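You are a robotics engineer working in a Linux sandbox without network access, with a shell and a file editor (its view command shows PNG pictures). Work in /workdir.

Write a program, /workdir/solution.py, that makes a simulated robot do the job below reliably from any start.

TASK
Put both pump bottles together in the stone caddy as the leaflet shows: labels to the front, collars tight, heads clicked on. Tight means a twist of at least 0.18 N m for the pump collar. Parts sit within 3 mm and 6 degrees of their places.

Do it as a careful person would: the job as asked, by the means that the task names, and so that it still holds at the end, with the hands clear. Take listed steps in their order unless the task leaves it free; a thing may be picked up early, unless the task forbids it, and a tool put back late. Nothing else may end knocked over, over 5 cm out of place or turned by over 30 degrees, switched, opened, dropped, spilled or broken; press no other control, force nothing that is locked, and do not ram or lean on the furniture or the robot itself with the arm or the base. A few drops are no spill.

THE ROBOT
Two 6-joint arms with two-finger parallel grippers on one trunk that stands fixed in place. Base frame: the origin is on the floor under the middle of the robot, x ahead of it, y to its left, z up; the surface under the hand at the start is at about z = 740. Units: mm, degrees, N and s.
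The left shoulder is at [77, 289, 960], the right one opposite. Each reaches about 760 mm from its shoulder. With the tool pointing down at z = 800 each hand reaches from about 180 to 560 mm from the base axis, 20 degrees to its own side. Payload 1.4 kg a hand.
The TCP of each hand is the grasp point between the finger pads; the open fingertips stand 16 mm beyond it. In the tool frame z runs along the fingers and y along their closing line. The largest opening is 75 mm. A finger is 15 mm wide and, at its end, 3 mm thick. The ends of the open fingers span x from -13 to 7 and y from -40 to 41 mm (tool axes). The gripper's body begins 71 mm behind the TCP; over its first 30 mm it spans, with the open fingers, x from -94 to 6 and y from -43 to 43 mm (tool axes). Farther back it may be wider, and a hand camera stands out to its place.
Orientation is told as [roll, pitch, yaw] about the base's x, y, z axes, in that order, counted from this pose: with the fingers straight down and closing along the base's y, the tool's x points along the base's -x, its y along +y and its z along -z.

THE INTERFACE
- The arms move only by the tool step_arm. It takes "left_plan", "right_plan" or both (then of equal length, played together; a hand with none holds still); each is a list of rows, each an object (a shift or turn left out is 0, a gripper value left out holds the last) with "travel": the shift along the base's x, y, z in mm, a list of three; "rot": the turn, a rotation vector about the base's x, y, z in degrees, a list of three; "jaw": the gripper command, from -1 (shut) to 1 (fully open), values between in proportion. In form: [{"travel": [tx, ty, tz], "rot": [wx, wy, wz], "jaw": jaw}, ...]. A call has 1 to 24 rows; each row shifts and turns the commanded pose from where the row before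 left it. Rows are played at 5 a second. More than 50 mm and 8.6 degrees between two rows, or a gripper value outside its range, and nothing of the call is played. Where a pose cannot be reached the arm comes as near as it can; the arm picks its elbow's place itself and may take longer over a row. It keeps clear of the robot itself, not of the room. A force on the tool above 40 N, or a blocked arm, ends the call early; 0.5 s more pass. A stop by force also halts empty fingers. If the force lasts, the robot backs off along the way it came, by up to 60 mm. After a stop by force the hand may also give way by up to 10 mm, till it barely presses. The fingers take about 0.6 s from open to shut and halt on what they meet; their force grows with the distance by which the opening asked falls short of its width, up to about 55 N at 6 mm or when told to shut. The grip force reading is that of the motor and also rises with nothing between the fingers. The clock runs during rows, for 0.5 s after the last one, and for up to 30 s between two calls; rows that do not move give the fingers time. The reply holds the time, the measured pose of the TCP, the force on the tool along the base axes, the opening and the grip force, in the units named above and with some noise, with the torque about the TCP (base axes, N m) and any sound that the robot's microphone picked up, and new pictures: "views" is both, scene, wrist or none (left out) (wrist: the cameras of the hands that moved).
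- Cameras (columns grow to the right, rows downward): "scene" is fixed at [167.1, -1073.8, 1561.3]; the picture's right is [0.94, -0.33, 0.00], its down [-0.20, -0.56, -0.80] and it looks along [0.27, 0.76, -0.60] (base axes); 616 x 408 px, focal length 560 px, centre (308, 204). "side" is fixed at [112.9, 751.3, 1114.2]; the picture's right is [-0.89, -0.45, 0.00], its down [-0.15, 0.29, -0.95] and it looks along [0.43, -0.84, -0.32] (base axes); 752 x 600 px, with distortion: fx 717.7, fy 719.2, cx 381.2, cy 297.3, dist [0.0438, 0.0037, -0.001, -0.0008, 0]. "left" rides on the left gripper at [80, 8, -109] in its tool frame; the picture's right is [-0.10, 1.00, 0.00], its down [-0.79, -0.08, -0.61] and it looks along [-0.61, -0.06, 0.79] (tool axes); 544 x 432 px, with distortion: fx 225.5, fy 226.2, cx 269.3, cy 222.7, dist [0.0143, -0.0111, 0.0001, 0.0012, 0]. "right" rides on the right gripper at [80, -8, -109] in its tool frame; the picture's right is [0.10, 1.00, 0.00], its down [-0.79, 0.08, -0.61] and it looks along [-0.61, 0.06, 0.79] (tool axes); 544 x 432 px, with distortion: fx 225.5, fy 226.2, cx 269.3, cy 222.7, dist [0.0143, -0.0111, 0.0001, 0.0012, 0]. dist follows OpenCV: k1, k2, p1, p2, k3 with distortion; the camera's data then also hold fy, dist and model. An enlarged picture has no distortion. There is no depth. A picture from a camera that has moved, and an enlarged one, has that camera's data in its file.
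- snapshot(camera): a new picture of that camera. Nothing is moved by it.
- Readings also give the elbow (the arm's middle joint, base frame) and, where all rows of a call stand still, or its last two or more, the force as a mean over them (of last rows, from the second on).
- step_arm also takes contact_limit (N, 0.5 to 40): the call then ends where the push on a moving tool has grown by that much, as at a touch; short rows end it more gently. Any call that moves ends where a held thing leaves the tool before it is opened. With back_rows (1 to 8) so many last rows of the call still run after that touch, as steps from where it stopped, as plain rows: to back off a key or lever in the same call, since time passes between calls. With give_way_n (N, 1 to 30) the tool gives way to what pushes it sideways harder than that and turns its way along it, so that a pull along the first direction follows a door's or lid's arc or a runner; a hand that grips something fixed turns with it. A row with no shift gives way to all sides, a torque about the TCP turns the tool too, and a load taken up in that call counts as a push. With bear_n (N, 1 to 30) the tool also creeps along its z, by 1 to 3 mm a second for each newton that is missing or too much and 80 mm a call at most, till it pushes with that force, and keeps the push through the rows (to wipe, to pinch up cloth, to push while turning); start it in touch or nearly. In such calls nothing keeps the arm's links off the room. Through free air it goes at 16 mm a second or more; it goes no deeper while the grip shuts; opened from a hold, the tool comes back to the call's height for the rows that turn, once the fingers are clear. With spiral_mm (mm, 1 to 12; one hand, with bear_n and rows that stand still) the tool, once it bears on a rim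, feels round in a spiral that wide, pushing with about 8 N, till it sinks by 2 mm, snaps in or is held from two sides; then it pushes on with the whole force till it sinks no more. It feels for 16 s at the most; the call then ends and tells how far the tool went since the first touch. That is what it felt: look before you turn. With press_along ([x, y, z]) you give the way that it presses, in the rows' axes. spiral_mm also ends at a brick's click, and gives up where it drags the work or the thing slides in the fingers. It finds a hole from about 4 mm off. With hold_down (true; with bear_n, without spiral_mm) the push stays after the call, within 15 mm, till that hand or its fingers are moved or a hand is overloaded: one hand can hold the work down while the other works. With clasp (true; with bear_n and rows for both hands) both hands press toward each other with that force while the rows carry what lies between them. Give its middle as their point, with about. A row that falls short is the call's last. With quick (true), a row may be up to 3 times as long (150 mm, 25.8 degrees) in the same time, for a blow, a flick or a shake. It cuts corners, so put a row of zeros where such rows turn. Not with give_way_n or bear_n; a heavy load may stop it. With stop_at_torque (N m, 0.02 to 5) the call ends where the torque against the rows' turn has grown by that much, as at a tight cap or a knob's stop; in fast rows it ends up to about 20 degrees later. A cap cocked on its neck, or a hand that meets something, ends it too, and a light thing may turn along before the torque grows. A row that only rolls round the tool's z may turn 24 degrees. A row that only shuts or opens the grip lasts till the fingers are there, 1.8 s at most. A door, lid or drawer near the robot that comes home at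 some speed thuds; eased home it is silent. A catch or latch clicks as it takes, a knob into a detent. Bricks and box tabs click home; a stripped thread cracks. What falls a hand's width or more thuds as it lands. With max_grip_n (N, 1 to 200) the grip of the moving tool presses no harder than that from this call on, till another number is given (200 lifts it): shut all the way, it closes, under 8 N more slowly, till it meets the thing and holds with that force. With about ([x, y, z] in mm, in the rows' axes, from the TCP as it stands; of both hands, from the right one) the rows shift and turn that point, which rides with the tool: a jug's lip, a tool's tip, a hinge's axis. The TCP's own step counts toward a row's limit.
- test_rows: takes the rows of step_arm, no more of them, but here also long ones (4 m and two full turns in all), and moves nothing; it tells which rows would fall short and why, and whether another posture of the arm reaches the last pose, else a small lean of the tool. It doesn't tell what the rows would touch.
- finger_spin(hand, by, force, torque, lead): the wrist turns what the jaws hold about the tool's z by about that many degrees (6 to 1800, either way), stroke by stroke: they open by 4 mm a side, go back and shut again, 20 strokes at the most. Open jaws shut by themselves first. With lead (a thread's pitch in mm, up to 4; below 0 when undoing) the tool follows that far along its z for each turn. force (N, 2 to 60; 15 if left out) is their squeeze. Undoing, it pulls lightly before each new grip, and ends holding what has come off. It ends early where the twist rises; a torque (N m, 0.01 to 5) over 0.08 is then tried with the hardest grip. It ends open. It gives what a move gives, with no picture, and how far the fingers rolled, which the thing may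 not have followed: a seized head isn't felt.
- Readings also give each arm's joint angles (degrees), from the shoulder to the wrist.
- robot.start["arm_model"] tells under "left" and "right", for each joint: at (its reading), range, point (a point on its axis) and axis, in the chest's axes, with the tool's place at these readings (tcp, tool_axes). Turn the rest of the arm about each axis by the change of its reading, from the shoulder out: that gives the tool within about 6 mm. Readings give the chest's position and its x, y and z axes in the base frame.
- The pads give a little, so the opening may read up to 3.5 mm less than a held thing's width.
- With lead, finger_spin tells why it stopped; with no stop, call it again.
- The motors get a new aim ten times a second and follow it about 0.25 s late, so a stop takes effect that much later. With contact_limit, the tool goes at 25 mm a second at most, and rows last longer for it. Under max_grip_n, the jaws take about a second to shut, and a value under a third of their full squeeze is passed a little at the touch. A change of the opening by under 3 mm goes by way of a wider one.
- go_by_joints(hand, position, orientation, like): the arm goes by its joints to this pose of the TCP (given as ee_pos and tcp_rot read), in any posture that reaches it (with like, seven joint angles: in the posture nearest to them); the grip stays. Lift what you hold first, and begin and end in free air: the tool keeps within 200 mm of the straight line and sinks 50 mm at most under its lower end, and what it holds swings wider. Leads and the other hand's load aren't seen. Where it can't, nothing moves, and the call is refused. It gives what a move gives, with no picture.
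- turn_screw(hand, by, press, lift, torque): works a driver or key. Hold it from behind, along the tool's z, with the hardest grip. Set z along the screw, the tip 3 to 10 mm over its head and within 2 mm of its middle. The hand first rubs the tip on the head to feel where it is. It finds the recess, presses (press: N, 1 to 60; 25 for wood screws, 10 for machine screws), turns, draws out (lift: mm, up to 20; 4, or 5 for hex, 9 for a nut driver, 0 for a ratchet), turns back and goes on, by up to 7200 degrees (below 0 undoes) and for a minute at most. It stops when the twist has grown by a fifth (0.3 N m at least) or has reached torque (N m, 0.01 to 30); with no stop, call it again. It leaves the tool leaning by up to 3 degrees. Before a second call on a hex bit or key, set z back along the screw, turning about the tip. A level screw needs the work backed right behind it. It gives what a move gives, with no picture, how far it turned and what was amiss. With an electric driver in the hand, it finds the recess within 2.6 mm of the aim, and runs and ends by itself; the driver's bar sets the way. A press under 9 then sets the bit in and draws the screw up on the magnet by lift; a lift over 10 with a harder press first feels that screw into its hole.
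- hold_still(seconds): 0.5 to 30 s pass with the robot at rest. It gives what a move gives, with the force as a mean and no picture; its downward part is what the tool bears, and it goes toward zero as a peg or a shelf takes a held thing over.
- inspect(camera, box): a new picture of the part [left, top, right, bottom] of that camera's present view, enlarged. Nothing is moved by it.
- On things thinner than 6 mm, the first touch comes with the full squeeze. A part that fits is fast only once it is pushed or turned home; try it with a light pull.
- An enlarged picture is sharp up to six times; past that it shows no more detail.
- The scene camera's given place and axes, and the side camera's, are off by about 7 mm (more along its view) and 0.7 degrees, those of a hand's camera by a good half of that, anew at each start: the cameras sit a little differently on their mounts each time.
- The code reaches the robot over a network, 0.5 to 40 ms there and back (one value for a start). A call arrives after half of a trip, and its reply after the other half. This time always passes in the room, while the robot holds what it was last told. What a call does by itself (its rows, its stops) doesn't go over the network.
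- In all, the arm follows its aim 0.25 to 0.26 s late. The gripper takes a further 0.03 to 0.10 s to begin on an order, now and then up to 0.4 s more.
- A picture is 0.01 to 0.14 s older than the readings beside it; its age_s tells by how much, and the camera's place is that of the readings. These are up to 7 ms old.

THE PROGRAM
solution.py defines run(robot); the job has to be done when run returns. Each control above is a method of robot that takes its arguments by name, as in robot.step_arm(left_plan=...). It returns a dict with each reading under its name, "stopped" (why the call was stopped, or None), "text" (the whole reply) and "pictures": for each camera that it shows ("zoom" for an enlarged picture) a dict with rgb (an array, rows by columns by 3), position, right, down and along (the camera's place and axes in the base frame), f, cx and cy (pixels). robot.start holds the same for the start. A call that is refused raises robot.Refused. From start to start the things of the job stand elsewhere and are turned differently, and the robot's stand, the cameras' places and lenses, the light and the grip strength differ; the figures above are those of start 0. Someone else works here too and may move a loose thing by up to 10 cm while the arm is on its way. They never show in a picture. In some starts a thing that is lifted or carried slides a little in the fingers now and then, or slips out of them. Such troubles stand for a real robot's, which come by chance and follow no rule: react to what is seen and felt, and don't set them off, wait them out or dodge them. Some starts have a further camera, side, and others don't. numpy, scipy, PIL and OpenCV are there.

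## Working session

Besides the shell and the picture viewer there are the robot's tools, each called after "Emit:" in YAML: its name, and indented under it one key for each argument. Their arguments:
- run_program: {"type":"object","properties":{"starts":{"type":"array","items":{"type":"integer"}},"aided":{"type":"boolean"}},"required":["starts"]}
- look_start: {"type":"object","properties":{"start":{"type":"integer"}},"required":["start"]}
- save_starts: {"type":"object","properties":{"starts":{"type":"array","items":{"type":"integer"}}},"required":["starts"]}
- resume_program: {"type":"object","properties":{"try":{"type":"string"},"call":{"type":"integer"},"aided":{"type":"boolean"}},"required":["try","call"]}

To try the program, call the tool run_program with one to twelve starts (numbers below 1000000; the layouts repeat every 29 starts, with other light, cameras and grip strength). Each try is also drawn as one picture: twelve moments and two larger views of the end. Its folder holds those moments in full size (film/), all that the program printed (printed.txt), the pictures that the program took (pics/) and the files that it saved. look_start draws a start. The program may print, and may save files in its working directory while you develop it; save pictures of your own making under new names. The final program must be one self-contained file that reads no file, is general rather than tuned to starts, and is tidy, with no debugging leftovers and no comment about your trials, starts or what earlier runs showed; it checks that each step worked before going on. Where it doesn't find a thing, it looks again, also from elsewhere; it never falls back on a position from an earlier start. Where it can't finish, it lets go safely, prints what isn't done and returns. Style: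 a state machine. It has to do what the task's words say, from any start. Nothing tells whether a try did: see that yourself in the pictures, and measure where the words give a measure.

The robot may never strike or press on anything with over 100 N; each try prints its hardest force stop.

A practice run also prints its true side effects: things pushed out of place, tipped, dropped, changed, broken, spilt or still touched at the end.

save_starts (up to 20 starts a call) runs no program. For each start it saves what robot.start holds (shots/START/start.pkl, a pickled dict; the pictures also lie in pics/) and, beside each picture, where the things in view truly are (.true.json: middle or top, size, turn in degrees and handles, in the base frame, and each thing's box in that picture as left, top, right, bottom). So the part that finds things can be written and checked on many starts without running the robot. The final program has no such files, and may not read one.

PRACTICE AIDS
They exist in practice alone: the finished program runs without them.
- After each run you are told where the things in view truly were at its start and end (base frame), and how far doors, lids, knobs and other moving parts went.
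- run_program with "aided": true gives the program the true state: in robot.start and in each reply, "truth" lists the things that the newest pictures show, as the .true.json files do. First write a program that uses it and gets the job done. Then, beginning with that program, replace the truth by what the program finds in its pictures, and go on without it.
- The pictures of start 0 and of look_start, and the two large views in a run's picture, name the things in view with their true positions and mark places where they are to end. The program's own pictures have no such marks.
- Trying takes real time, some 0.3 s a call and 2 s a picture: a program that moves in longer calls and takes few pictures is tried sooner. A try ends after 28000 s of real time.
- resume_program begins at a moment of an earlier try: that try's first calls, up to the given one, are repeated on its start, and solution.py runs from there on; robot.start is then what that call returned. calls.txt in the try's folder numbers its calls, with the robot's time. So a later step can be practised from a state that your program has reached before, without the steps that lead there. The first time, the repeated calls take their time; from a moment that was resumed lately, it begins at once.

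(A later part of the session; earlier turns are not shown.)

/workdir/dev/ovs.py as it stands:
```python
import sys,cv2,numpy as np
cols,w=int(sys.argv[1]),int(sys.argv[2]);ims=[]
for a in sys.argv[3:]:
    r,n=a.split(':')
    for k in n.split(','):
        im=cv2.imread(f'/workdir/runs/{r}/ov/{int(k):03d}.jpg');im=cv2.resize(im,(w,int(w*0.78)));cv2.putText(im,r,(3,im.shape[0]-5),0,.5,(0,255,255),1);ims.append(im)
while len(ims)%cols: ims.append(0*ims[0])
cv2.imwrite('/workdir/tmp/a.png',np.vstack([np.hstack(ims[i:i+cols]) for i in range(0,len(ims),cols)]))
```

Emit:
run_program:
  starts: [128,129,130,131,132,133,134,135,136,137,138,139]

```text
start 128: the program ran to its end; ended at 732 s after 585 calls; force stops 0; side effects: none; picture: runs/038_start128/film.png
truly, at the start (base frame, mm): stone caddy middle [488.0, -163.0, 756.0], turned -89.0 degrees; hand wash bottle middle [627.0, -37.0, 794.0], turned -96.0 degrees; pump barrel middle [377.0, -396.0, 752.0], turned -176.0 degrees; pump spring middle [325.0, -591.0, 753.0], turned 92.0 degrees; pump piston middle [363.0, -237.0, 764.0], turned -159.0 degrees; dish soap bottle middle [649.0, 114.0, 794.0], turned -93.0 degrees; pump barrel middle [643.0, -251.0, 752.0], turned -85.0 degrees; pump spring middle [483.0, -303.0, 753.0], turned 56.0 degrees; pump piston middle [649.0, -308.0, 764.0], turned 20.0 degrees; pump collar middle [336.0, -65.0, 755.0], turned 40.0 degrees; pump head middle [451.0, 28.0, 752.0], turned -124.0 degrees; pump collar middle [336.0, 46.0, 755.0], turned -55.0 degrees; pump head middle [427.0, 198.0, 752.0], turned -117.0 degrees; pump stand middle [572.0, -415.0, 778.0], turned -90.0 degrees
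truly, at the end (base frame, mm): stone caddy middle [488.0, -163.0, 756.0], turned -89.0 degrees; hand wash bottle middle [487.0, -111.0, 802.0], turned -90.0 degrees; pump barrel middle [489.0, -215.0, 815.0], turned 21.0 degrees; pump spring middle [488.0, -112.0, 843.0], turned 99.0 degrees; pump piston middle [490.0, -215.0, 880.0], turned 139.0 degrees; dish soap bottle middle [489.0, -215.0, 802.0], turned -90.0 degrees; pump barrel middle [487.0, -111.0, 815.0], turned 49.0 degrees; pump spring middle [490.0, -216.0, 843.0], turned 85.0 degrees; pump piston middle [488.0, -111.0, 880.0], turned -9.0 degrees; pump collar middle [489.0, -215.0, 858.0], turned 1.0 degrees; pump head middle [479.0, -216.0, 906.0], turned -89.0 degrees; pump collar middle [487.0, -111.0, 858.0], turned -64.0 degrees; pump head middle [477.0, -112.0, 906.0], turned -88.0 degrees; pump stand middle [572.0, -415.0, 778.0], turned -90.0 degrees
Both pump bottles are put together.

start 129: the program ran to its end; ended at 683 s after 551 calls; force stops 0; side effects: none; picture: runs/038_start129/film.png
truly, at the start (base frame, mm): stone caddy middle [388.0, 32.0, 756.0], turned 155.0 degrees; hand wash bottle middle [433.0, 211.0, 794.0], turned -94.0 degrees; pump barrel middle [526.0, 226.0, 752.0], turned 47.0 degrees; pump spring middle [443.0, -144.0, 753.0], turned -78.0 degrees; pump piston middle [424.0, -313.0, 764.0], turned -139.0 degrees; dish soap bottle middle [585.0, 320.0, 794.0], turned -135.0 degrees; pump barrel middle [380.0, -218.0, 752.0], turned -94.0 degrees; pump spring middle [459.0, -96.0, 753.0], turned -84.0 degrees; pump piston middle [316.0, -98.0, 764.0], turned -3.0 degrees; pump collar middle [344.0, 164.0, 755.0], turned -76.0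 degrees; pump head middle [431.0, 295.0, 752.0], turned 32.0 degrees; pump collar middle [327.0, 270.0, 755.0], turned -62.0 degrees; pump head middle [383.0, 376.0, 752.0], turned -115.0 degrees; pump stand middle [522.0, -215.0, 778.0], turned -90.0 degrees
truly, at the end (base frame, mm): stone caddy middle [388.0, 32.0, 756.0], turned 155.0 degrees; hand wash bottle middle [436.0, 10.0, 802.0], turned 155.0 degrees; pump barrel middle [435.0, 10.0, 815.0], turned -29.0 degrees; pump spring middle [342.0, 53.0, 843.0], turned -46.0 degrees; pump piston middle [341.0, 53.0, 880.0], turned -76.0 degrees; dish soap bottle middle [341.0, 53.0, 802.0], turned 153.0 degrees; pump barrel middle [341.0, 53.0, 815.0], turned 74.0 degrees; pump spring middle [436.0, 11.0, 843.0], turned -62.0 degrees; pump piston middle [435.0, 10.0, 880.0], turned 76.0 degrees; pump collar middle [436.0, 10.0, 858.0], turned -135.0 degrees; pump head middle [346.0, 63.0, 906.0], turned 156.0 degrees; pump collar middle [341.0, 53.0, 858.0], turned 172.0 degrees; pump head middle [440.0, 20.0, 906.0], turned 156.0 degrees; pump stand middle [522.0, -215.0, 778.0], turned -90.0 degrees
Both pump bottles are put together.

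start 130: the program ran to its end; ended at 765 s after 608 calls; force stops 0; side effects: none; picture: runs/038_start130/film.png
truly, at the start (base frame, mm): stone caddy middle [534.0, -132.0, 756.0], turned 121.0 degrees; hand wash bottle middle [451.0, 47.0, 794.0], turned -61.0 degrees; pump barrel middle [473.0, -348.0, 751.0], turned -165.0 degrees; pump spring middle [477.0, -495.0, 753.0], turned 44.0 degrees; pump piston middle [314.0, -168.0, 764.0], turned 25.0 degrees; dish soap bottle middle [616.0, 57.0, 794.0], turned -145.0 degrees; pump barrel middle [383.0, -461.0, 751.0], turned -91.0 degrees; pump spring middle [390.0, -358.0, 753.0], turned 35.0 degrees; pump piston middle [430.0, -558.0, 764.0], turned 106.0 degrees; pump collar middle [361.0, -79.0, 755.0], turned -119.0 degrees; pump head middle [467.0, 167.0, 752.0], turned -33.0 degrees; pump collar middle [350.0, 137.0, 755.0], turned -86.0 degrees; pump head middle [361.0, 241.0, 752.0], turned -69.0 degrees; pump stand middle [572.0, -365.0, 778.0], turned -90.0 degrees
truly, at the end (base frame, mm): stone caddy middle [534.0, -132.0, 756.0], turned 121.0 degrees; hand wash bottle middle [561.0, -177.0, 802.0], turned 119.0 degrees; pump barrel middle [560.0, -177.0, 815.0], turned 130.0 degrees; pump spring middle [507.0, -87.0, 843.0], turned 108.0 degrees; pump piston middle [507.0, -87.0, 880.0], turned 17.0 degrees; dish soap bottle middle [507.0, -87.0, 802.0], turned 119.0 degrees; pump barrel middle [507.0, -87.0, 815.0], turned 46.0 degrees; pump spring middle [560.0, -177.0, 843.0], turned 80.0 degrees; pump piston middle [560.0, -177.0, 880.0], turned 96.0 degrees; pump collar middle [507.0, -87.0, 858.0], turned -133.0 degrees; pump head middle [516.0, -82.0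, 906.0], turned 120.0 degrees; pump collar middle [561.0, -177.0, 858.0], turned -96.0 degrees; pump head middle [569.0, -172.0, 906.0], turned 121.0 degrees; pump stand middle [572.0, -365.0, 778.0], turned -90.0 degrees
Both pump bottles are put together.

start 131: the program ran to its end; ended at 856 s after 751 calls; force stops 0; side effects: none; picture: runs/038_start131/film.png
truly, at the start (base frame, mm): stone caddy middle [574.0, -157.0, 756.0], turned -80.0 degrees; hand wash bottle middle [789.0, -66.0, 794.0], turned -81.0 degrees; pump barrel middle [770.0, -445.0, 752.0], turned 43.0 degrees; pump spring middle [411.0, -112.0, 753.0], turned -101.0 degrees; pump piston middle [764.0, -292.0, 764.0], turned 1.0 degrees; dish soap bottle middle [590.0, 62.0, 794.0], turned -86.0 degrees; pump barrel middle [481.0, -380.0, 752.0], turned 129.0 degrees; pump spring middle [461.0, -301.0, 753.0], turned -154.0 degrees; pump piston middle [450.0, -534.0, 764.0], turned -153.0 degrees; pump collar middle [455.0, -35.0, 755.0], turned -15.0 degrees; pump head middle [498.0, 114.0, 752.0], turned -106.0 degrees; pump collar middle [498.0, 38.0, 755.0], turned -66.0 degrees; pump head middle [506.0, 203.0, 752.0], turned -105.0 degrees
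truly, at the end (base frame, mm): stone caddy middle [574.0, -157.0, 756.0], turned -80.0 degrees; hand wash bottle middle [565.0, -106.0, 802.0], turned -82.0 degrees; pump piston middle [565.0, -106.0, 880.0], turned -38.0 degrees; dish soap bottle middle [583.0, -208.0, 802.0], turned -80.0 degrees; pump piston middle [583.0, -208.0, 880.0], turned -143.0 degrees; pump collar middle [583.0, -208.0, 858.0], turned 16.0 degrees; pump head middle [572.0, -210.0, 905.0], turned -81.0 degrees; pump collar middle [565.0, -106.0, 858.0], turned -135.0 degrees; pump head middle [555.0, -107.0, 906.0], turned -81.0 degrees
Setback in approach: the collar is not where it was.
Setback in grasp: the fingers did not close on the head.
Setback in grasp: the fingers did not close on the head.
Both pump bottles are put together.

start 132: the program ran to its end; ended at 754 s after 610 calls; force stops 0; side effects: none; picture: runs/038_start132/film.png
truly, at the start (base frame, mm): stone caddy middle [475.0, -58.0, 756.0], turned 171.0 degrees; hand wash bottle middle [533.0, 92.0, 794.0], turned -119.0 degrees; pump barrel middle [664.0, -385.0, 752.0], turned 168.0 degrees; pump spring middle [585.0, -190.0, 753.0], turned 56.0 degrees; pump piston middle [326.0, -370.0, 764.0], turned -49.0 degrees; dish soap bottle middle [511.0, 190.0, 794.0], turned -94.0 degrees; pump barrel middle [533.0, -470.0, 752.0], turned 104.0 degrees; pump spring middle [308.0, -170.0, 753.0], turned 170.0 degrees; pump piston middle [457.0, -416.0, 764.0], turned -117.0 degrees; pump collar middle [413.0, 59.0, 755.0], turned 20.0 degrees; pump head middle [527.0, 261.0, 752.0], turned -94.0 degrees; pump collar middle [324.0, 159.0, 755.0], turned -106.0 degrees; pump head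 middle [488.0, 350.0, 752.0], turned -60.0 degrees; pump stand middle [572.0, -315.0, 778.0], turned -90.0 degrees
truly, at the end (base frame, mm): stone caddy middle [475.0, -58.0, 756.0], turned 171.0 degrees; hand wash bottle middle [526.0, -66.0, 802.0], turned 169.0 degrees; pump barrel middle [526.0, -66.0, 815.0], turned 159.0 degrees; pump spring middle [425.0, -50.0, 843.0], turned 66.0 degrees; pump piston middle [526.0, -67.0, 880.0], turned -56.0 degrees; dish soap bottle middle [423.0, -50.0, 802.0], turned 170.0 degrees; pump barrel middle [423.0, -50.0, 815.0], turned 165.0 degrees; pump spring middle [526.0, -66.0, 843.0], turned -132.0 degrees; pump piston middle [423.0, -50.0, 880.0], turned -154.0 degrees; pump collar middle [526.0, -66.0, 858.0], turned -30.0 degrees; pump head middle [425.0, -40.0, 906.0], turned 170.0 degrees; pump collar middle [423.0, -50.0, 858.0], turned 160.0 degrees; pump head middle [528.0, -56.0, 906.0], turned 171.0 degrees; pump stand middle [572.0, -315.0, 778.0], turned -90.0 degrees
Both pump bottles are put together.

start 133: the program ran to its end; ended at 738 s after 605 calls; force stops 0; side effects: none; picture: runs/038_start133/film.png
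truly, at the start (base frame, mm): stone caddy middle [470.0, 30.0, 756.0], turned -159.0 degrees; hand wash bottle middle [522.0, 192.0, 794.0], turned 163.0 degrees; pump barrel middle [639.0, 56.0, 752.0], turned -29.0 degrees; pump spring middle [522.0, -109.0, 753.0], turned -113.0 degrees; pump piston middle [441.0, -285.0, 764.0], turned 115.0 degrees; dish soap bottle middle [579.0, 309.0, 794.0], turned -129.0 degrees; pump barrel middle [421.0, -200.0, 752.0], turned 165.0 degrees; pump spring middle [461.0, -109.0, 753.0], turned 169.0 degrees; pump piston middle [629.0, -360.0, 764.0], turned -99.0 degrees; pump collar middle [358.0, 177.0, 755.0], turned -113.0 degrees; pump head middle [459.0, 301.0, 752.0], turned -102.0 degrees; pump collar middle [388.0, 271.0, 755.0], turned -107.0 degrees; pump head middle [468.0, 384.0, 752.0], turned -65.0 degrees; pump stand middle [572.0, -215.0, 778.0], turned -90.0 degrees
truly, at the end (base frame, mm): stone caddy middle [470.0, 30.0, 756.0], turned -159.0 degrees; hand wash bottle middle [519.0, 49.0, 802.0], turned -160.0 degrees; pump barrel middle [422.0, 10.0, 815.0], turned 60.0 degrees; pump spring middle [423.0, 9.0, 843.0], turned 129.0 degrees; pump piston middle [422.0, 10.0, 880.0], turned 31.0 degrees; dish soap bottle middle [422.0, 11.0, 802.0], turned -161.0 degrees; pump barrel middle [518.0, 49.0, 815.0], turned 80.0 degrees; pump spring middle [518.0, 49.0, 843.0], turned 133.0 degrees; pump piston middle [518.0, 49.0, 880.0], turned -34.0 degrees; pump collar middle [422.0, 11.0, 858.0], turned 137.0 degrees; pump head middle [515.0, 59.0, 906.0], turned -160.0 degrees; pump collar middle [519.0, 49.0, 858.0], turned -179.0 degrees; pump head middle [419.0, 20.0, 906.0], turned -160.0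 degrees; pump stand middle [572.0, -215.0, 778.0], turned -90.0 degrees
Both pump bottles are put together.

start 134: the program ran to its end; ended at 931 s after 740 calls; force stops 0; side effects: none; picture: runs/038_start134/film.png
truly, at the start (base frame, mm): stone caddy middle [600.0, -12.0, 756.0], turned -94.0 degrees; hand wash bottle middle [760.0, 59.0, 794.0], turned -57.0 degrees; pump barrel middle [544.0, -216.0, 752.0], turned 69.0 degrees; pump spring middle [471.0, -97.0, 753.0], turned 173.0 degrees; pump piston middle [710.0, -97.0, 764.0], turned -151.0 degrees; dish soap bottle middle [663.0, 255.0, 794.0], turned -114.0 degrees; pump barrel middle [554.0, -405.0, 752.0], turned 179.0 degrees; pump spring middle [757.0, -319.0, 753.0], turned 158.0 degrees; pump piston middle [416.0, -138.0, 764.0], turned -106.0 degrees; pump collar middle [436.0, -25.0, 755.0], turned -12.0 degrees; pump head middle [555.0, 262.0, 752.0], turned -110.0 degrees; pump collar middle [494.0, 179.0, 755.0], turned 24.0 degrees; pump head middle [445.0, 314.0, 752.0], turned -59.0 degrees
truly, at the end (base frame, mm): stone caddy middle [600.0, -12.0, 756.0], turned -94.0 degrees; hand wash bottle middle [603.0, 40.0, 802.0], turned -94.0 degrees; pump barrel middle [596.0, -64.0, 815.0], turned 96.0 degrees; pump spring middle [604.0, 41.0, 843.0], turned -97.0 degrees; pump piston middle [597.0, -64.0, 880.0], turned 155.0 degrees; dish soap bottle middle [597.0, -64.0, 802.0], turned -94.0 degrees; pump barrel middle [604.0, 40.0, 815.0], turned 135.0 degrees; pump piston middle [604.0, 40.0, 880.0], turned -76.0 degrees; pump collar middle [597.0, -64.0, 858.0], turned -58.0 degrees; pump head middle [586.0, -63.0, 905.0], turned -94.0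 degrees; pump collar middle [603.0, 40.0, 858.0], turned -78.0 degrees; pump head middle [593.0, 41.0, 906.0], turned -95.0 degrees
Setback in insert: the spring does not go in.
Both pump bottles are put together.

start 135: the program ran to its end; ended at 720 s after 574 calls; force stops 0; side effects: none; picture: runs/038_start135/film.png
truly, at the start (base frame, mm): stone caddy middle [427.0, -218.0, 756.0], turned -101.0 degrees; hand wash bottle middle [537.0, -65.0, 794.0], turned 84.0 degrees; pump barrel middle [599.0, -220.0, 752.0], turned 110.0 degrees; pump spring middle [541.0, -508.0, 753.0], turned 127.0 degrees; pump piston middle [321.0, -433.0, 764.0], turned -21.0 degrees; dish soap bottle middle [460.0, 78.0, 794.0], turned 148.0 degrees; pump barrel middle [411.0, -490.0, 752.0], turned 161.0 degrees; pump spring middle [509.0, -436.0, 753.0], turned 50.0 degrees; pump piston middle [555.0, -582.0, 764.0], turned -175.0 degrees; pump collar middle [380.0, -41.0, 755.0], turned 60.0 degrees; pump head middle [440.0, 169.0, 752.0], turned -102.0 degrees; pump collar middle [353.0, 112.0, 755.0], turned 142.0 degrees; pump head middle [330.0, 254.0, 752.0], turned -89.0 degrees; pump stand middle [572.0, -365.0, 778.0], turned -90.0 degrees
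truly, at the end (base frame, mm): stone caddy middle [427.0, -218.0, 756.0], turned -101.0 degrees; hand wash bottle middle [437.0, -167.0, 802.0], turned -102.0 degrees; pump barrel middle [418.0, -269.0, 815.0], turned 10.0 degrees; pump spring middle [438.0, -166.0, 843.0], turned -176.0 degrees; pump piston middle [437.0, -166.0, 880.0], turned -97.0 degrees; dish soap bottle middle [418.0, -269.0, 802.0], turned -102.0 degrees; pump barrel middle [437.0, -166.0, 815.0], turned 33.0 degrees; pump spring middle [419.0, -268.0, 843.0], turned -29.0 degrees; pump piston middle [418.0, -268.0, 880.0], turned 133.0 degrees; pump collar middle [437.0, -167.0, 858.0], turned -32.0 degrees; pump head middle [427.0, -164.0, 906.0], turned -100.0 degrees; pump collar middle [418.0, -269.0, 858.0], turned 71.0 degrees; pump head middle [408.0, -267.0, 906.0], turned -100.0 degrees; pump stand middle [572.0, -365.0, 778.0], turned -90.0 degrees
Both pump bottles are put together.

start 136: the program ran to its end; ended at 728 s after 575 calls; force stops 0; side effects: none; picture: runs/038_start136/film.png
truly, at the start (base frame, mm): stone caddy middle [417.0, -187.0, 756.0], turned -1.0 degrees; hand wash bottle middle [676.0, 36.0, 794.0], turned -84.0 degrees; pump barrel middle [493.0, 34.0, 752.0], turned 35.0 degrees; pump spring middle [531.0, -104.0, 753.0], turned 158.0 degrees; pump piston middle [645.0, -285.0, 764.0], turned 91.0 degrees; dish soap bottle middle [595.0, 112.0, 794.0], turned -93.0 degrees; pump barrel middle [615.0, -163.0, 752.0], turned 62.0 degrees; pump spring middle [395.0, -6.0, 753.0], turned -121.0 degrees; pump piston middle [314.0, -272.0, 764.0], turned -79.0 degrees; pump collar middle [338.0, 31.0, 755.0], turned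 -72.0 degrees; pump head middle [506.0, 137.0, 752.0], turned -20.0 degrees; pump collar middle [338.0, 101.0, 755.0], turned -76.0 degrees; pump head middle [443.0, 278.0, 752.0], turned -124.0 degrees; pump stand middle [572.0, -365.0, 778.0], turned -90.0 degrees
truly, at the end (base frame, mm): stone caddy middle [417.0, -187.0, 756.0], turned -1.0 degrees; hand wash bottle middle [365.0, -186.0, 802.0], turned -3.0 degrees; pump barrel middle [469.0, -188.0, 815.0], turned 42.0 degrees; pump spring middle [365.0, -185.0, 843.0], turned -112.0 degrees; pump piston middle [365.0, -185.0, 880.0], turned 93.0 degrees; dish soap bottle middle [469.0, -188.0, 802.0], turned -2.0 degrees; pump barrel middle [365.0, -186.0, 815.0], turned 44.0 degrees; pump spring middle [470.0, -188.0, 843.0], turned -83.0 degrees; pump piston middle [469.0, -187.0, 880.0], turned -87.0 degrees; pump collar middle [469.0, -188.0, 858.0], turned -64.0 degrees; pump head middle [469.0, -198.0, 906.0], turned -1.0 degrees; pump collar middle [365.0, -186.0, 858.0], turned -139.0 degrees; pump head middle [365.0, -196.0, 906.0], turned -1.0 degrees; pump stand middle [572.0, -365.0, 778.0], turned -90.0 degrees
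Both pump bottles are put together.

start 137: the program ran to its end; ended at 743 s after 605 calls; force stops 0; side effects: none; picture: runs/038_start137/film.png
truly, at the start (base frame, mm): stone caddy middle [440.0, -98.0, 756.0], turned -13.0 degrees; hand wash bottle middle [483.0, 143.0, 794.0], turned -23.0 degrees; pump barrel middle [667.0, -86.0, 752.0], turned -140.0 degrees; pump spring middle [384.0, -246.0, 753.0], turned -135.0 degrees; pump piston middle [443.0, -248.0, 764.0], turned -131.0 degrees; dish soap bottle middle [589.0, 122.0, 794.0], turned -133.0 degrees; pump barrel middle [408.0, -379.0, 752.0], turned -167.0 degrees; pump spring middle [338.0, -256.0, 753.0], turned -129.0 degrees; pump piston middle [686.0, -215.0, 764.0], turned -64.0 degrees; pump collar middle [321.0, 45.0, 755.0], turned -75.0 degrees; pump head middle [475.0, 220.0, 752.0], turned -73.0 degrees; pump collar middle [360.0, 167.0, 755.0], turned -92.0 degrees; pump head middle [357.0, 297.0, 752.0], turned -94.0 degrees; pump stand middle [572.0, -315.0, 778.0], turned -90.0 degrees
truly, at the end (base frame, mm): stone caddy middle [440.0, -98.0, 756.0], turned -13.0 degrees; hand wash bottle middle [390.0, -86.0, 802.0], turned -14.0 degrees; pump barrel middle [390.0, -86.0, 815.0], turned 99.0 degrees; pump spring middle [491.0, -110.0, 843.0], turned -151.0 degrees; pump piston middle [491.0, -110.0, 880.0], turned -162.0 degrees; dish soap bottle middle [491.0, -110.0, 802.0], turned -15.0 degrees; pump barrel middle [491.0, -110.0, 815.0], turned 38.0 degrees; pump spring middle [391.0, -85.0, 843.0], turned -158.0 degrees; pump piston middle [390.0, -86.0, 880.0], turned -96.0 degrees; pump collar middle [491.0, -110.0, 858.0], turned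 -81.0 degrees; pump head middle [387.0, -96.0, 906.0], turned -13.0 degrees; pump collar middle [390.0, -86.0, 858.0], turned -166.0 degrees; pump head middle [489.0, -120.0, 906.0], turned -14.0 degrees; pump stand middle [572.0, -315.0, 778.0], turned -90.0 degrees
Both pump bottles are put together.

start 138: the program ran to its end; ended at 689 s after 549 calls; force stops 0; side effects: none; picture: runs/038_start138/film.png
truly, at the start (base frame, mm): stone caddy middle [440.0, -28.0, 756.0], turned -74.0 degrees; hand wash bottle middle [471.0, 157.0, 794.0], turned -108.0 degrees; pump barrel middle [403.0, -241.0, 752.0], turned 7.0 degrees; pump spring middle [412.0, -351.0, 753.0], turned -4.0 degrees; pump piston middle [377.0, -458.0, 764.0], turned 43.0 degrees; dish soap bottle middle [498.0, 265.0, 794.0], turned -109.0 degrees; pump barrel middle [293.0, -46.0, 752.0], turned 36.0 degrees; pump spring middle [342.0, -385.0, 753.0], turned 158.0 degrees; pump piston middle [448.0, -225.0, 764.0], turned 168.0 degrees; pump collar middle [370.0, 165.0, 755.0], turned -102.0 degrees; pump head middle [298.0, 257.0, 752.0], turned -100.0 degrees; pump collar middle [306.0, 196.0, 755.0], turned 87.0 degrees; pump head middle [414.0, 284.0, 752.0], turned 24.0 degrees; pump stand middle [522.0, -265.0, 778.0], turned -90.0 degrees
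truly, at the end (base frame, mm): stone caddy middle [440.0, -28.0, 756.0], turned -74.0 degrees; hand wash bottle middle [426.0, 22.0, 802.0], turned -76.0 degrees; pump barrel middle [454.0, -78.0, 815.0], turned 50.0 degrees; pump spring middle [455.0, -78.0, 843.0], turned 85.0 degrees; pump piston middle [455.0, -78.0, 880.0], turned 27.0 degrees; dish soap bottle middle [454.0, -78.0, 802.0], turned -76.0 degrees; pump barrel middle [426.0, 22.0, 815.0], turned 63.0 degrees; pump spring middle [425.0, 23.0, 843.0], turned -79.0 degrees; pump piston middle [426.0, 22.0, 880.0], turned 136.0 degrees; pump collar middle [426.0, 22.0, 858.0], turned -143.0 degrees; pump head middle [416.0, 19.0, 906.0], turned -74.0 degrees; pump collar middle [454.0, -78.0, 858.0], turned 9.0 degrees; pump head middle [444.0, -81.0, 906.0], turned -74.0 degrees; pump stand middle [522.0, -265.0, 778.0], turned -90.0 degrees
Both pump bottles are put together.

start 139: the program ran to its end; ended at 790 s after 648 calls; force stops 0; side effects: none; picture: runs/038_start139/film.png
truly, at the start (base frame, mm): stone caddy middle [542.0, 5.0, 756.0], turned -81.0 degrees; hand wash bottle middle [631.0, 173.0, 794.0], turned -62.0 degrees; pump barrel middle [355.0, -136.0, 753.0], turned -99.0 degrees; pump spring middle [405.0, 119.0, 753.0], turned -109.0 degrees; pump piston middle [474.0, -417.0, 764.0], turned -36.0 degrees; dish soap bottle middle [734.0, 226.0, 794.0], turned -65.0 degrees; pump barrel middle [409.0, -24.0, 752.0], turned -60.0 degrees; pump spring middle [436.0, 73.0, 753.0], turned -49.0 degrees; pump piston middle [476.0, -238.0, 764.0], turned -27.0 degrees; pump collar middle [516.0, 199.0, 755.0], turned -47.0 degrees; pump head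 middle [585.0, 305.0, 752.0], turned -70.0 degrees; pump collar middle [412.0, 216.0, 755.0], turned -72.0 degrees; pump head middle [451.0, 395.0, 752.0], turned 89.0 degrees; pump stand middle [622.0, -215.0, 778.0], turned -90.0 degrees
truly, at the end (base frame, mm): stone caddy middle [537.0, 4.0, 756.0], turned -78.0 degrees; hand wash bottle middle [527.0, 55.0, 802.0], turned -79.0 degrees; pump barrel middle [526.0, 55.0, 815.0], turned -12.0 degrees; pump spring middle [549.0, -49.0, 843.0], turned -144.0 degrees; pump piston middle [549.0, -48.0, 880.0], turned 49.0 degrees; dish soap bottle middle [548.0, -48.0, 802.0], turned -79.0 degrees; pump barrel middle [548.0, -48.0, 815.0], turned 35.0 degrees; pump spring middle [527.0, 56.0, 843.0], turned -36.0 degrees; pump piston middle [527.0, 55.0, 880.0], turned -87.0 degrees; pump collar middle [527.0, 55.0, 858.0], turned -163.0 degrees; pump head middle [538.0, -50.0, 906.0], turned -78.0 degrees; pump collar middle [548.0, -48.0, 858.0], turned -142.0 degrees; pump head middle [516.0, 53.0, 906.0], turned -79.0 degrees
Setback in insert: the caddy is not seen where it should be.
Both pump bottles are put together.
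```

```bash
cd /workdir; grep -n "SETBACK" -B22 -A8 runs/038_start139/log.txt | grep -v LETTERS | cut -c1-150
```

```text
279-[141 t121 c35]     left 7 rows [ -95.5 -114.2   12. ]  -> [533.6  61.3 898.1] F [ 5.6 -2.6  0.1] T [0.04, 0.03, 0.04] gap 31.8 54.8  left joints a
280-[142 t121 c35]   fit 95 left amber m0.92 s0.88 x0 step [-0.2 -0.1  0.3  0.1  0.1  0.1] scale 2.8
281-[142 t121 c35]        amber at [534.2  57.  844. ] tilt 0.5 yaw -79.7
282-[142 t121 c35] == insert
283-[143 t122 c35]     left 2 rows [ 1.4 -1.5 -2.2]  -> [534.3  59.3 897.3] F [-2.3  1.4 -0.2] T [0.04, 0.0, 0.02] gap 31.8 55.2  left joints allow a 
284-[144 t122 c36]   fit 96 left caddy m0.52 s0.29 x1 step [ 0.3 -1.1  1.2 -0.  -0.4  0.2] scale 2.1
285-[144 t122 c36]   fit 97 left amber m0.94 s0.88 x0 step [-0.  -0.1  0.1  0.  -0.   0.1] scale 2.9
286-[144 t122 c36]        amber at [534.7  54.7 843.1] tilt 0.1 yaw -81.4
287-[145 t123 c36]     left 1 rows [ 0.4 -0.3 -3.8]  -> [535.3  59.1 895.1] F [ 3.7 -1.8  1.1] T [-0.01, 0.04, 0.01] gap 31.8 54.5  left joints allow 
288-[146 t124 c36]     left 1 rows [-0.1 -0.2 -1.1]  -> [534.5  58.8 893.2] F [ 1.2 -0.5  0.6] T [0.04, 0.07, 0.02] gap 31.8 55.1  left joints allow a
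289-[147 t124 c36]     left 1 rows [ 0.2 -0.1 -0.4]  -> [534.5  58.9 893.1] F [ 0.2 -0.4  0.8] T [-0.01, 0.04, 0.02] gap 31.8 55.1  left joints allow 
290-[148 t125 c36]     left 1 rows [ 0.2 -0.1 -0.3]  -> [534.6  58.3 891.6] F [-2.4  2.1  0.2] T [0.0, 0.03, 0.03] gap 31.8 54.3  left joints allow a 
291-[149 t126 c36]     left 1 rows [ 0.1  0.1 -5.7]  -> [535.8  58.6 887.4] F [ 0.3 -0.2  0.4] T [0.04, 0.04, 0.02] gap 31.8 55.2  left joints allow a
292-[150 t126 c36]   fit 98 left caddy m0.45 s0.30 x1 step [ 0.5 -1.   1.2 -0.  -0.4  0.1] scale 2.1
293-[150 t126 c36]   fit 99 left amber m0.93 s0.88 x0 step [-0.  -0.   0.1  0.  -0.   0.1] scale 2.9
294-[150 t126 c36]        amber at [536.1  54.1 833.2] tilt 0.2 yaw -81.6
295-[151 t126 c36]   fit 100 scene caddy m0.49 s0.45 x1 step [-2.   0.7 -3.  -0.  -0.1  0.1] scale 2.1
296-[151 t126 c36]   fit 101 scene amber m0.90 s0.81 x2 step [-0.5  0.5 -0.6 -0.5  0.7  0.4] scale 2.2
297-[151 t126 c36]        amber at [537.   53.9 833. ] tilt 0.7 yaw -81.4
298-[152 t126 c36]   fit 102 side caddy m0.35 s0.41 x1 step [-0.1 -0.4  0.5  0.  -0.1  0.2] scale 3.7
299-[152 t126 c36]   fit 103 side amber m0.86 s0.68 x1 step [ 3.6  1.1 -1.1  0.2 -0.1  0.1] scale 4.0
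300-[152 t126 c36]        amber at [536.7  53.5 833.3] tilt 0.6 yaw -81.4
301:[152 t126 c36] SETBACK insert the caddy is not seen where it should be
302-[152 t126 c36] == recover
303-[154 t128 c36]     left 1 rows [0 0 0]  -> [534.9  59.  886.7] F [-2.2  0.9 -0.4] T [0.04, -0.02, -0.04] gap 31.8 54.4  left joints allow a turn a
304-[155 t129 c36]     left 3 rows [-0.7  0.3 19.4]  -> [534.8  59.7 904.8] F [ 6.  -3.2 -0.6] T [0.04, -0.01, -0.03] gap 31.8 55.1  left joints allow
305-[156 t129 c36]   fit 104 left caddy m0.86 s0.28 x8 step [ 1.2 -4.8  1.  -0.  -0.6  3.1] scale 2.4
306-[156 t129 c36]        caddy at [539.    0.6 755.6] tilt 0.1 yaw -78.5
307-[157 t129 c36]   fit 105 scene caddy m1.00 s0.46 x3 step [-0.6 -1.6  1.3 -0.2  0.1  0.3] scale 2.4
308-[157 t129 c36]        caddy at [538.5   2.3 755.6] tilt 0.1 yaw -78.3
309-[158 t129 c36]   fit 106 side caddy m1.00 s0.43 x0 step [ 0.9  0.3 -0.5 -0.  -0.1  0.1] scale 4.2
```

```bash
cd /workdir && sed -n 1,279p runs/038_start139/log.txt | grep "MOVE\|==\|caddy at\|fit.*caddy\|SEAT" | cut -c1-190 | tail -52
```

```text
[45 t18 c18] == survey
[53 t24 c21] == survey
[57 t31 c22]   fit 42 right caddy m0.99 s0.75 x0 step [ 0.  -0.1  0.1  0.3  0.  -0.3] scale 2.1
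[57 t31 c22]        caddy at [543.2   2.8 755.5] tilt 0.0 yaw -81.5
[62 t31 c26] == survey
[66 t37 c29] == choose
[66 t37 c30] MOVE green green left hold 0 cost 0.63 final True lean 58.0 from [736. 224. 794.] to [550. -49.] pick [-6. 62. 59.  2.  1.  1.]
[66 t37 c30] == approach
[73 t50 c30] == grasp
[76 t52 c30] == carry
[78 t56 c31] == insert
[80 t57 c31]   fit 51 left caddy m1.00 s0.16 x0 step [ 0.6 -0.   0.4 -0.  -0.1  0.1] scale 3.8
[85 t60 c31]   fit 53 left caddy m1.00 s0.24 x0 step [ 1.4  0.6  0.8  0.  -0.1  0.1] scale 3.7
[85 t60 c31]        caddy at [542.6   2.2 755.5] tilt 0.1 yaw -81.5
[86 t60 c31]   fit 55 scene caddy m1.00 s0.21 x0 step [-0.2  0.2  0.1 -0.1  0.1 -0.1] scale 2.4
[86 t60 c31]        caddy at [542.8   2.5 755.5] tilt 0.1 yaw -81.6
[87 t60 c31]   fit 57 side caddy m1.00 s0.76 x0 step [ 0.3 -0.2  0.1 -0.1  0.   0.1] scale 3.3
[87 t60 c31]        caddy at [542.8   2.3 755.5] tilt 0.1 yaw -81.6
[94 t68 c31]   fit 59 side caddy m1.00 s0.78 x0 step [ 0.2  0.  -0.1 -0.1  0.   0. ] scale 3.3
[94 t68 c31]        caddy at [542.9   2.3 755.5] tilt 0.1 yaw -81.6
[95 t68 c32]   fit 61 scene caddy m1.00 s0.18 x0 step [-0.3  0.4 -0.6 -0.1 -0.1  0. ] scale 2.4
[95 t68 c32]        caddy at [542.9   2.3 755.5] tilt 0.1 yaw -81.6
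[96 t68 c32]   fit 63 left caddy m0.98 s0.25 x3 step [ 0.4 -0.5  0.9  0.  -0.4 -0.2] scale 4.2
[96 t68 c32]        caddy at [543.    2.2 755.6] tilt 0.1 yaw -81.6
[101 t76 c32]   fit 65 side caddy m1.00 s0.77 x0 step [ 0.2  0.  -0.1 -0.   0.   0. ] scale 3.3
[101 t76 c32]        caddy at [542.9   2.3 755.5] tilt 0.1 yaw -81.6
[102 t76 c32]   fit 67 scene caddy m1.00 s0.18 x0 step [-0.3  0.3 -0.5 -0.1 -0.   0. ] scale 2.4
[102 t76 c32]        caddy at [543.    2.3 755.5] tilt 0.1 yaw -81.6
[103 t76 c32]   fit 69 left caddy m1.00 s0.24 x0 step [ 0.1 -0.1  0.2  0.  -0.1 -0. ] scale 4.2
[103 t76 c32]        caddy at [543.    2.3 755.6] tilt 0.1 yaw -81.6
[110 t86 c32]   fit 71 side caddy m1.00 s0.78 x0 step [ 0.2  0.  -0.1 -0.   0.   0. ] scale 3.3
[110 t86 c32]        caddy at [543.    2.3 755.6] tilt 0.1 yaw -81.6
[111 t86 c32]   fit 73 scene caddy m0.97 s0.18 x0 step [-0.3  0.3 -0.5 -0.1 -0.   0. ] scale 2.4
[111 t86 c32]        caddy at [543.    2.3 755.6] tilt 0.1 yaw -81.6
[112 t86 c32]   fit 75 left caddy m1.00 s0.24 x0 step [-0.   0.1 -0.   0.1  0.   0. ] scale 4.2
[112 t86 c33]        caddy at [543.    2.3 755.6] tilt 0.1 yaw -81.6
[118 t97 c33]   fit 77 side caddy m1.00 s0.79 x0 step [ 0.1  0.  -0.  -0.   0.   0. ] scale 3.4
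[118 t97 c33]        caddy at [543.    2.3 755.5] tilt 0.2 yaw -81.6
[119 t97 c33]   fit 79 scene caddy m1.00 s0.16 x0 step [-0.2  0.3 -0.5 -0.1 -0.   0. ] scale 2.4
[119 t97 c33]        caddy at [543.    2.3 755.5] tilt 0.2 yaw -81.6
[120 t97 c33]   fit 81 left caddy m1.00 s0.23 x0 step [ 0.2 -0.2 -0.2 -0.1 -0.1 -0.1] scale 4.3
[120 t97 c33]        caddy at [543.    2.3 755.5] tilt 0.2 yaw -81.6
[125 t109 c33] == confirm
[128 t109 c33]   fit 83 left caddy m0.56 s0.11 x0 step [ 0.1 -0.1  0.1 -0.  -0.1 -0. ] scale 4.8
[128 t109 c33]   fit 84 scene caddy m0.57 s0.18 x0 step [-0.  -0.  -0.   0.1  0.  -0. ] scale 2.4
[128 t109 c33]   fit 85 side caddy m0.28 s0.63 x0 step [-0.3 -0.2  0.3 -0.  -0.1 -0.1] scale 3.8
[131 t109 c34] SEAT green [ 0.8 -1.5 -0.2  0.  -0.2  4. ] tilt 0.22 False
[131 t109 c34] == choose
[131 t109 c35] MOVE amber amber left hold 0 cost 0.18 final True lean 36.0 from [632. 171. 794.] to [535.  54.] pick [-12.  53.  62.  30.   3.   3.]
[131 t109 c35] == approach
[137 t116 c35] == grasp
[140 t119 c35] == carry
```

```bash
cd /workdir && W=150 dev/R 038_start139 66 131 "rows|green" | grep -v LETTERS | cut -c1-140 | tail -96
```

```text
[66 t37 c30] MOVE green green left hold 0 cost 0.63 final True lean 58.0 from [736. 224. 794.] to [550. -49.] pick [-6. 62. 59. 2. 1. 1.]
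[67 t43 c30] right 6 rows [-136.2 -96.4 -104.3] -> [ 232.7 -331.1 1001.8] F [ 0.9 -0.4 0.2] T [0.02, 0.03, 0.0] gap 75.2 0.1 
[68 t46 c30] left 13 rows [ 494.9 -101.5 -122.3] -> [730.1 230.3 880.5] F [ 9.4 -1.2 -0.3] T [0.08, 0.05, 0.04] gap 48.2 0.0 
[69 t46 c30] fit 47 left green m0.87 s0.70 x1 step [ 0.8 2.3 3.9 0.1 -0.1 0.1] scale 3.4
[69 t46 c30] green at [736.4 224.3 794.1] tilt 0.1 yaw -65.2
[70 t48 c30] left 2 rows [ 1.7 -0.1 -8.4] -> [731. 230. 873.6] F [-1.7 0.3 0.9] T [0.04, 0.01, -0.02] gap 48.2 0.2 
[71 t49 c30] left 3 rows [ 0. -0.1 -25.7] -> [730.7 229.3 847.9] F [ 6.7 0.4 -1. ] T [0.04, 0.07, 0.01] gap 48.2 0.0 
[72 t49 c30] fit 48 left green m0.83 s0.87 x1 step [ 0.4 -0.2 -0.2 0.1 -0.1 1.5] scale 3.0
[72 t49 c30] green at [736.3 224.2 794.1] tilt 0.2 yaw -64.0
[73 t50 c30] left 1 rows [ 0. -0.4 -3.7] -> [730.4 229.8 843.8] F [-4.7 0.7 0. ] T [0.03, 0.01, -0.01] gap 48.2 0.0 
[74 t51 c30] left 1 rows [0 0 0] {'max_grip_n': 55} -> [732.1 228.8 844.5] F [ 0.8 -0.1 1.2] T [0.0, 0.03, -0.01] gap 31.6 55.4 
[75 t52 c30] left 4 rows [ 1.4 -0.6 40.9] -> [731.1 228.6 880.7] F [-6.1 1. -1. ] T [0.0, -0.08, -0.02] gap 31.6 55.4 
[76 t52 c30] fit 49 left green m0.86 s0.79 x1 step [ 0.1 -1.7 1.1 -0. -0.1 0.6] scale 2.8
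[76 t52 c30] green at [733.4 223.6 830.9] tilt 0.4 yaw -63.4
[77 t56 c30] left 17 rows [-184.1 -271. 12.9] -> [547.1 -41.4 893.4] F [ 3.5 -3. -0.8] T [0.05, 0.05, -0.04] gap 31.6 55.2 
[78 t56 c31] fit 50 left green m0.87 s0.79 x0 step [-0.2 -0.3 0.1 0.1 -0. 0.1] scale 2.9
[78 t56 c31] green at [547. -46.9 843.3] tilt 0.4 yaw -81.1
[79 t57 c31] left 1 rows [ 2.7 -0.8 -3. ] -> [550. -42. 892.5] F [-4.3 3.3 -0.1] T [-0.01, -0.05, 0.04] gap 31.6 55.3 
[80 t57 c31] fit 52 left green m0.85 s0.80 x0 step [ 0. -0. 0. 0.1 -0. 0.1] scale 2.7
[80 t57 c31] green at [550.4 -47.7 842.3] tilt 0.1 yaw -81.1
[81 t58 c31] left 1 rows [-0.1 -0.4 -3.8] -> [550.2 -43.2 890. ] F [-0.4 -1.1 1.7] T [0.06, 0.08, 0.04] gap 31.6 55.0 
[82 t59 c31] left 1 rows [-0.2 0.1 -1. ] -> [549.7 -42.5 888.9] F [-2.8 1.5 -0.6] T [0.0, -0.03, 0.03] gap 31.6 54.7 
[83 t60 c31] left 1 rows [ 0. -0.1 -0.5] -> [549.4 -43. 888.2] F [-0.5 -0.2 0.9] T [0.03, 0.0, 0.0] gap 31.6 55.2 
[84 t60 c31] left 1 rows [ 0.1 0.1 -6.3] -> [549.3 -42.7 882.4] F [ 0.7 -0.7 0.6] T [0.01, 0.05, -0.02] gap 31.6 54.7 
[85 t60 c31] fit 54 left green m0.84 s0.79 x0 step [-0. -0.1 0. 0. -0. -0. ] scale 2.7
[85 t60 c31] green at [548.8 -47.3 831.6] tilt 0.3 yaw -81.6
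[86 t60 c31] fit 56 scene green m0.84 s0.70 x1 step [-1. -0.1 -0.6 -0. 0.3 -0.5] scale 2.6
[86 t60 c31] green at [548.4 -47. 831.7] tilt 0.5 yaw -82.1
[87 t60 c31] fit 58 side green m0.78 s0.79 x2 step [ 0.5 -0.1 0.8 -0. -0.1 -0.7] scale 3.3
[87 t60 c31] green at [548.4 -47.2 832.4] tilt 0.4 yaw -82.6
[88 t62 c31] left 1 rows [ 1.7 -1.1 -3.2] -> [550. -43.6 877.1] F [-2.2 2.7 0.2] T [0.01, 0.02, -0.05] gap 31.6 54.4 
[89 t62 c31] left 1 rows [ 0.5 -0.1 0.6] -> [551.7 -44.9 878.7] F [-1.2 1.7 -1. ] T [0.0, 0.0, -0.02] gap 31.6 55.6 
[90 t63 c31] left 1 rows [-0.2 0.4 -0. ] -> [550.9 -43.5 876.9] F [ 1.8 -2. -0.7] T [0.0, 0.07, 0.01] gap 31.6 55.3 
[91 t64 c31] left 1 rows [ 0.1 -0.1 0.7] -> [551.2 -43.8 877.7] F [-0.6 0.2 -0.8] T [0.01, 0.02, -0.01] gap 31.6 54.8 
[92 t67 c31] left 12 rows [ 0. -0.1 -8.6] -> [551.8 -44. 872.9] F [-1.7 0.4 4.9] T [0.13, 0.16, 0.03] gap 31.6 55.0 
[93 t68 c31] left 2 rows [0. 0. 8.8] -> [551.8 -44.8 877.4] F [ 1. -0.5 -2.7] T [-0.04, -0.03, -0.02] gap 31.6 54.6 
[94 t68 c31] fit 60 side green m0.86 s0.82 x3 step [-4.2 -0.7 -0.4 0.1 0.8 -1.3] scale 3.2
[94 t68 c31] green at [551.2 -48.9 826.6] tilt 0.9 yaw -82.7
[95 t68 c32] fit 62 scene green m0.91 s0.69 x0 step [-0.3 0.1 0.1 0.1 -0.1 -0.1] scale 2.6
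[95 t68 c32] green at [551.1 -48.7 826.8] tilt 0.9 yaw -82.7
[96 t68 c32] fit 64 left green m0.76 s0.78 x3 step [ 1.2 0.1 0.4 0.2 -0.7 -0.1] scale 3.0
[96 t68 c32] green at [550.7 -48.3 827.1] tilt 0.4 yaw -82.8
[97 t69 c32] left 1 rows [-0. -0.5 -1.7] -> [551.4 -45.1 877.5] F [ 0.2 -0.4 -1.3] T [0.01, -0.02, -0.01] gap 31.6 55.2 
[98 t70 c32] left 1 rows [ 0. 0.1 -0.5] -> [551.3 -44.9 877.1] F [ 0.5 -0.3 0.3] T [0.02, 0.0, -0.04] gap 31.6 54.7 
[99 t75 c32] left 24 rows [ 0. 0. -7.8] -> [553. -45.6 873.1] F [-4.1 3.5 3.6] T [0.09, 0.09, -0.06] gap 31.6 54.5 
[100 t76 c32] left 2 rows [0. 0.1 9.9] -> [551.5 -44.6 876.3] F [-0.4 0.7 -1.6] T [0.02, -0.04, -0.03] gap 31.6 54.7 
[101 t76 c32] fit 66 side green m0.86 s0.60 x0 step [ 0.2 -1.2 -0.5 -0.6 0.1 -0.9] scale 3.3
[101 t76 c32] green at [550.2 -48.6 825.6] tilt 0.6 yaw -82.3
[102 t76 c32] fit 68 scene green m0.85 s0.46 x0 step [ 0.2 -0.1 0.2 -0. 0.2 0.1] scale 2.6
[102 t76 c32] green at [550.3 -48.8 825.5] tilt 0.7 yaw -82.3
[103 t76 c32] fit 70 left green m0.85 s0.70 x0 step [-0.3 -0.4 0.1 -0.1 -0. 0.2] scale 3.2
[103 t76 c32] green at [549.6 -48.4 825.3] tilt 0.8 yaw -82.1
[104 t77 c32] left 1 rows [ 0.1 -0. -1.7] -> [552.1 -45.8 876.4] F [ 1.1 -0.6 -0.6] T [0.05, 0.02, -0.05] gap 31.6 54.7 
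[105 t78 c32] left 1 rows [-0.2 0.4 -0.2] -> [552. -45.5 876.6] F [ 0.7 -0.9 -1.1] T [0.02, -0.01, -0.05] gap 31.6 54.4 
[106 t79 c32] left 1 rows [-0.2 0.3 -0.2] -> [551. -44.3 875. ] F [ 2. -1.5 -1.4] T [0.02, 0.03, -0.03] gap 31.6 55.0 
[107 t79 c32] left 1 rows [ 0.2 -0.2 0.4] -> [551.3 -44.5 875.6] F [-0.5 -0.3 -1.3] T [-0.01, -0.02, -0.05] gap 31.6 54.6 
[108 t85 c32] left 24 rows [ 0.1 -0.1 -7.3] -> [552.7 -44.5 872.9] F [-5.5 2.8 2.7] T [-0.02, 0.06, -0.1] gap 31.6 55.0 
[109 t86 c32] left 2 rows [ 0. 0.1 10. ] -> [552.1 -44.1 878.8] F [ 4.9 -2.8 -2.4] T [-0.05, -0.09, 0.03] gap 31.6 54.7 
[110 t86 c32] fit 72 side green m0.91 s0.82 x1 step [-0.9 -1.2 -0.6 -0.5 0.3 0.6] scale 3.2
[110 t86 c32] green at [550.8 -48.3 827.4] tilt 0.5 yaw -80.9
[111 t86 c32] fit 74 scene green m0.92 s0.67 x1 step [-0.1 0.7 -0.2 0.1 0.1 0.1] scale 2.6
[111 t86 c32] green at [551.1 -48.4 827.5] tilt 0.5 yaw -80.8
[112 t86 c33] fit 76 left green m0.81 s0.77 x1 step [ 0.4 -0.2 0.5 -0. -0.3 -0.1] scale 3.1
[112 t86 c33] green at [550.6 -48.2 827.7] tilt 0.5 yaw -80.9
[113 t87 c33] left 1 rows [-0.2 -0.3 -2.8] -> [552. -44.5 877.7] F [ 0.1 -0.4 -0.1] T [0.02, 0.03, 0.03] gap 31.6 54.9 
[114 t87 c33] left 1 rows [-0.2 -0.1 -0.8] -> [551.2 -44.1 876.1] F [ 3.3 -2.8 -0.9] T [0.0, 0.04, 0.06] gap 31.6 54.3 
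[115 t93 c33] left 24 rows [ 0.1 -0.3 -7.6] -> [553.2 -46. 870.8] F [-1.6 1.4 -0.1] T [-0.06, -0.09, -0.13] gap 31.6 54.6 
[116 t96 c33] left 12 rows [-0. -0.1 -9. ] -> [554. -46.1 862.6] F [ 0.4 -0.5 0.8] T [0.02, -0.01, -0.01] gap 31.6 54.7 
[117 t97 c33] left 2 rows [0. 0.1 9. ] -> [553.8 -46.2 870. ] F [ 1.5 -1.4 -2.4] T [-0.04, -0.13, -0.04] gap 31.6 54.7 
[118 t97 c33] fit 78 side green m0.83 s0.54 x1 step [ 0.3 -2.5 -0.7 -1.8 0.1 -0.2] scale 3.4
[118 t97 c33] green at [552.7 -50.9 818.6] tilt 1.0 yaw -81.7
[119 t97 c33] fit 80 scene green m0.78 s0.35 x1 step [-2.7 -1.6 0.9 -0.9 1.5 0.5] scale 2.6
[119 t97 c33] green at [551.9 -49.5 819. ] tilt 2.0 yaw -81.2
[120 t97 c33] fit 82 left green m0.75 s0.67 x1 step [ 0.4 0.4 0.3 0. -0.2 -0.5] scale 3.1
[120 t97 c33] green at [551.4 -49.2 819.1] tilt 2.1 yaw -81.7
[121 t98 c33] left 2 rows [-1.3 0.2 -4.2] -> [551.2 -44.9 865.1] F [ 5.6 -4.1 -3.1] T [0.06, 0.07, 0.02] gap 31.6 54.7 
[122 t104 c33] left 24 rows [-0.1 -0.1 -7.7] -> [549.2 -45.3 854.9] F [-4.2 4.9 1.8] T [-0.06, 0.01, -0.05] gap 31.3 53.4 
[123 t106 c33] left 12 rows [-0. -0. -4.6] -> [549.3 -45.9 853. ] F [-3.2 1.6 3.1] T [0.1, 0.2, -0.11] gap 31.3 54.0 
[124 t108 c33] left 1 rows [0 0 0] -> [549.3 -46. 853.4] F [0.1 1.2 0.5] T [0.03, 0.0, -0.01] gap 45.2 0.1 
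[125 t109 c33] left 4 rows [-1.7 -0.5 40.8] -> [548.4 -46.3 891.2] F [-2.1 1.5 -1.2] T [-0.04, -0.09, -0.03] gap 45.2 0.0 
[128 t109 c34] fit 86 left green m0.87 s0.65 x4 step [-0.1 -1.7 -0.3 0.2 0.4 3.3] scale 3.4
[128 t109 c34] fit 87 scene green m0.52 s0.29 x1 step [-1.4 1.5 -1.6 1.2 0.1 0.5] scale 2.6
[128 t109 c34] fit 88 side green m0.94 s0.65 x10 step [-3.1 -3.9 1.3 -0.3 -0.1 4.3] scale 3.8
[128 t109 c34] fit 89 left green m0.87 s0.65 x4 step [-0.1 -1.7 -0.3 0.2 0.4 3.3] scale 3.4
[128 t109 c34] green at [550.1 -49.5 801.6] tilt 0.4 yaw -78.8
[128 t109 c34] fit 90 scene green m0.62 s0.29 x1 step [-1.6 2. -3.2 0.4 -0.5 -0.2] scale 2.6
[128 t109 c34] green at [549.8 -49.3 801.7] tilt 0.5 yaw -78.9
[128 t109 c34] fit 91 side green m0.88 s0.65 x6 step [ 1.2 -1.7 0. -0.7 -0.2 1.1] scale 3.8
[128 t109 c34] green at [549.2 -50.1 801.9] tilt 0.2 yaw -77.7
[131 t109 c34] SEAT green [ 0.8 -1.5 -0.2 0. -0.2 4. ] tilt 0.22 False
```

```bash
cd /workdir && python dev/ovs.py 3 560 038_start139:54,56,58,72,78,91
```

```text
(no output)
```

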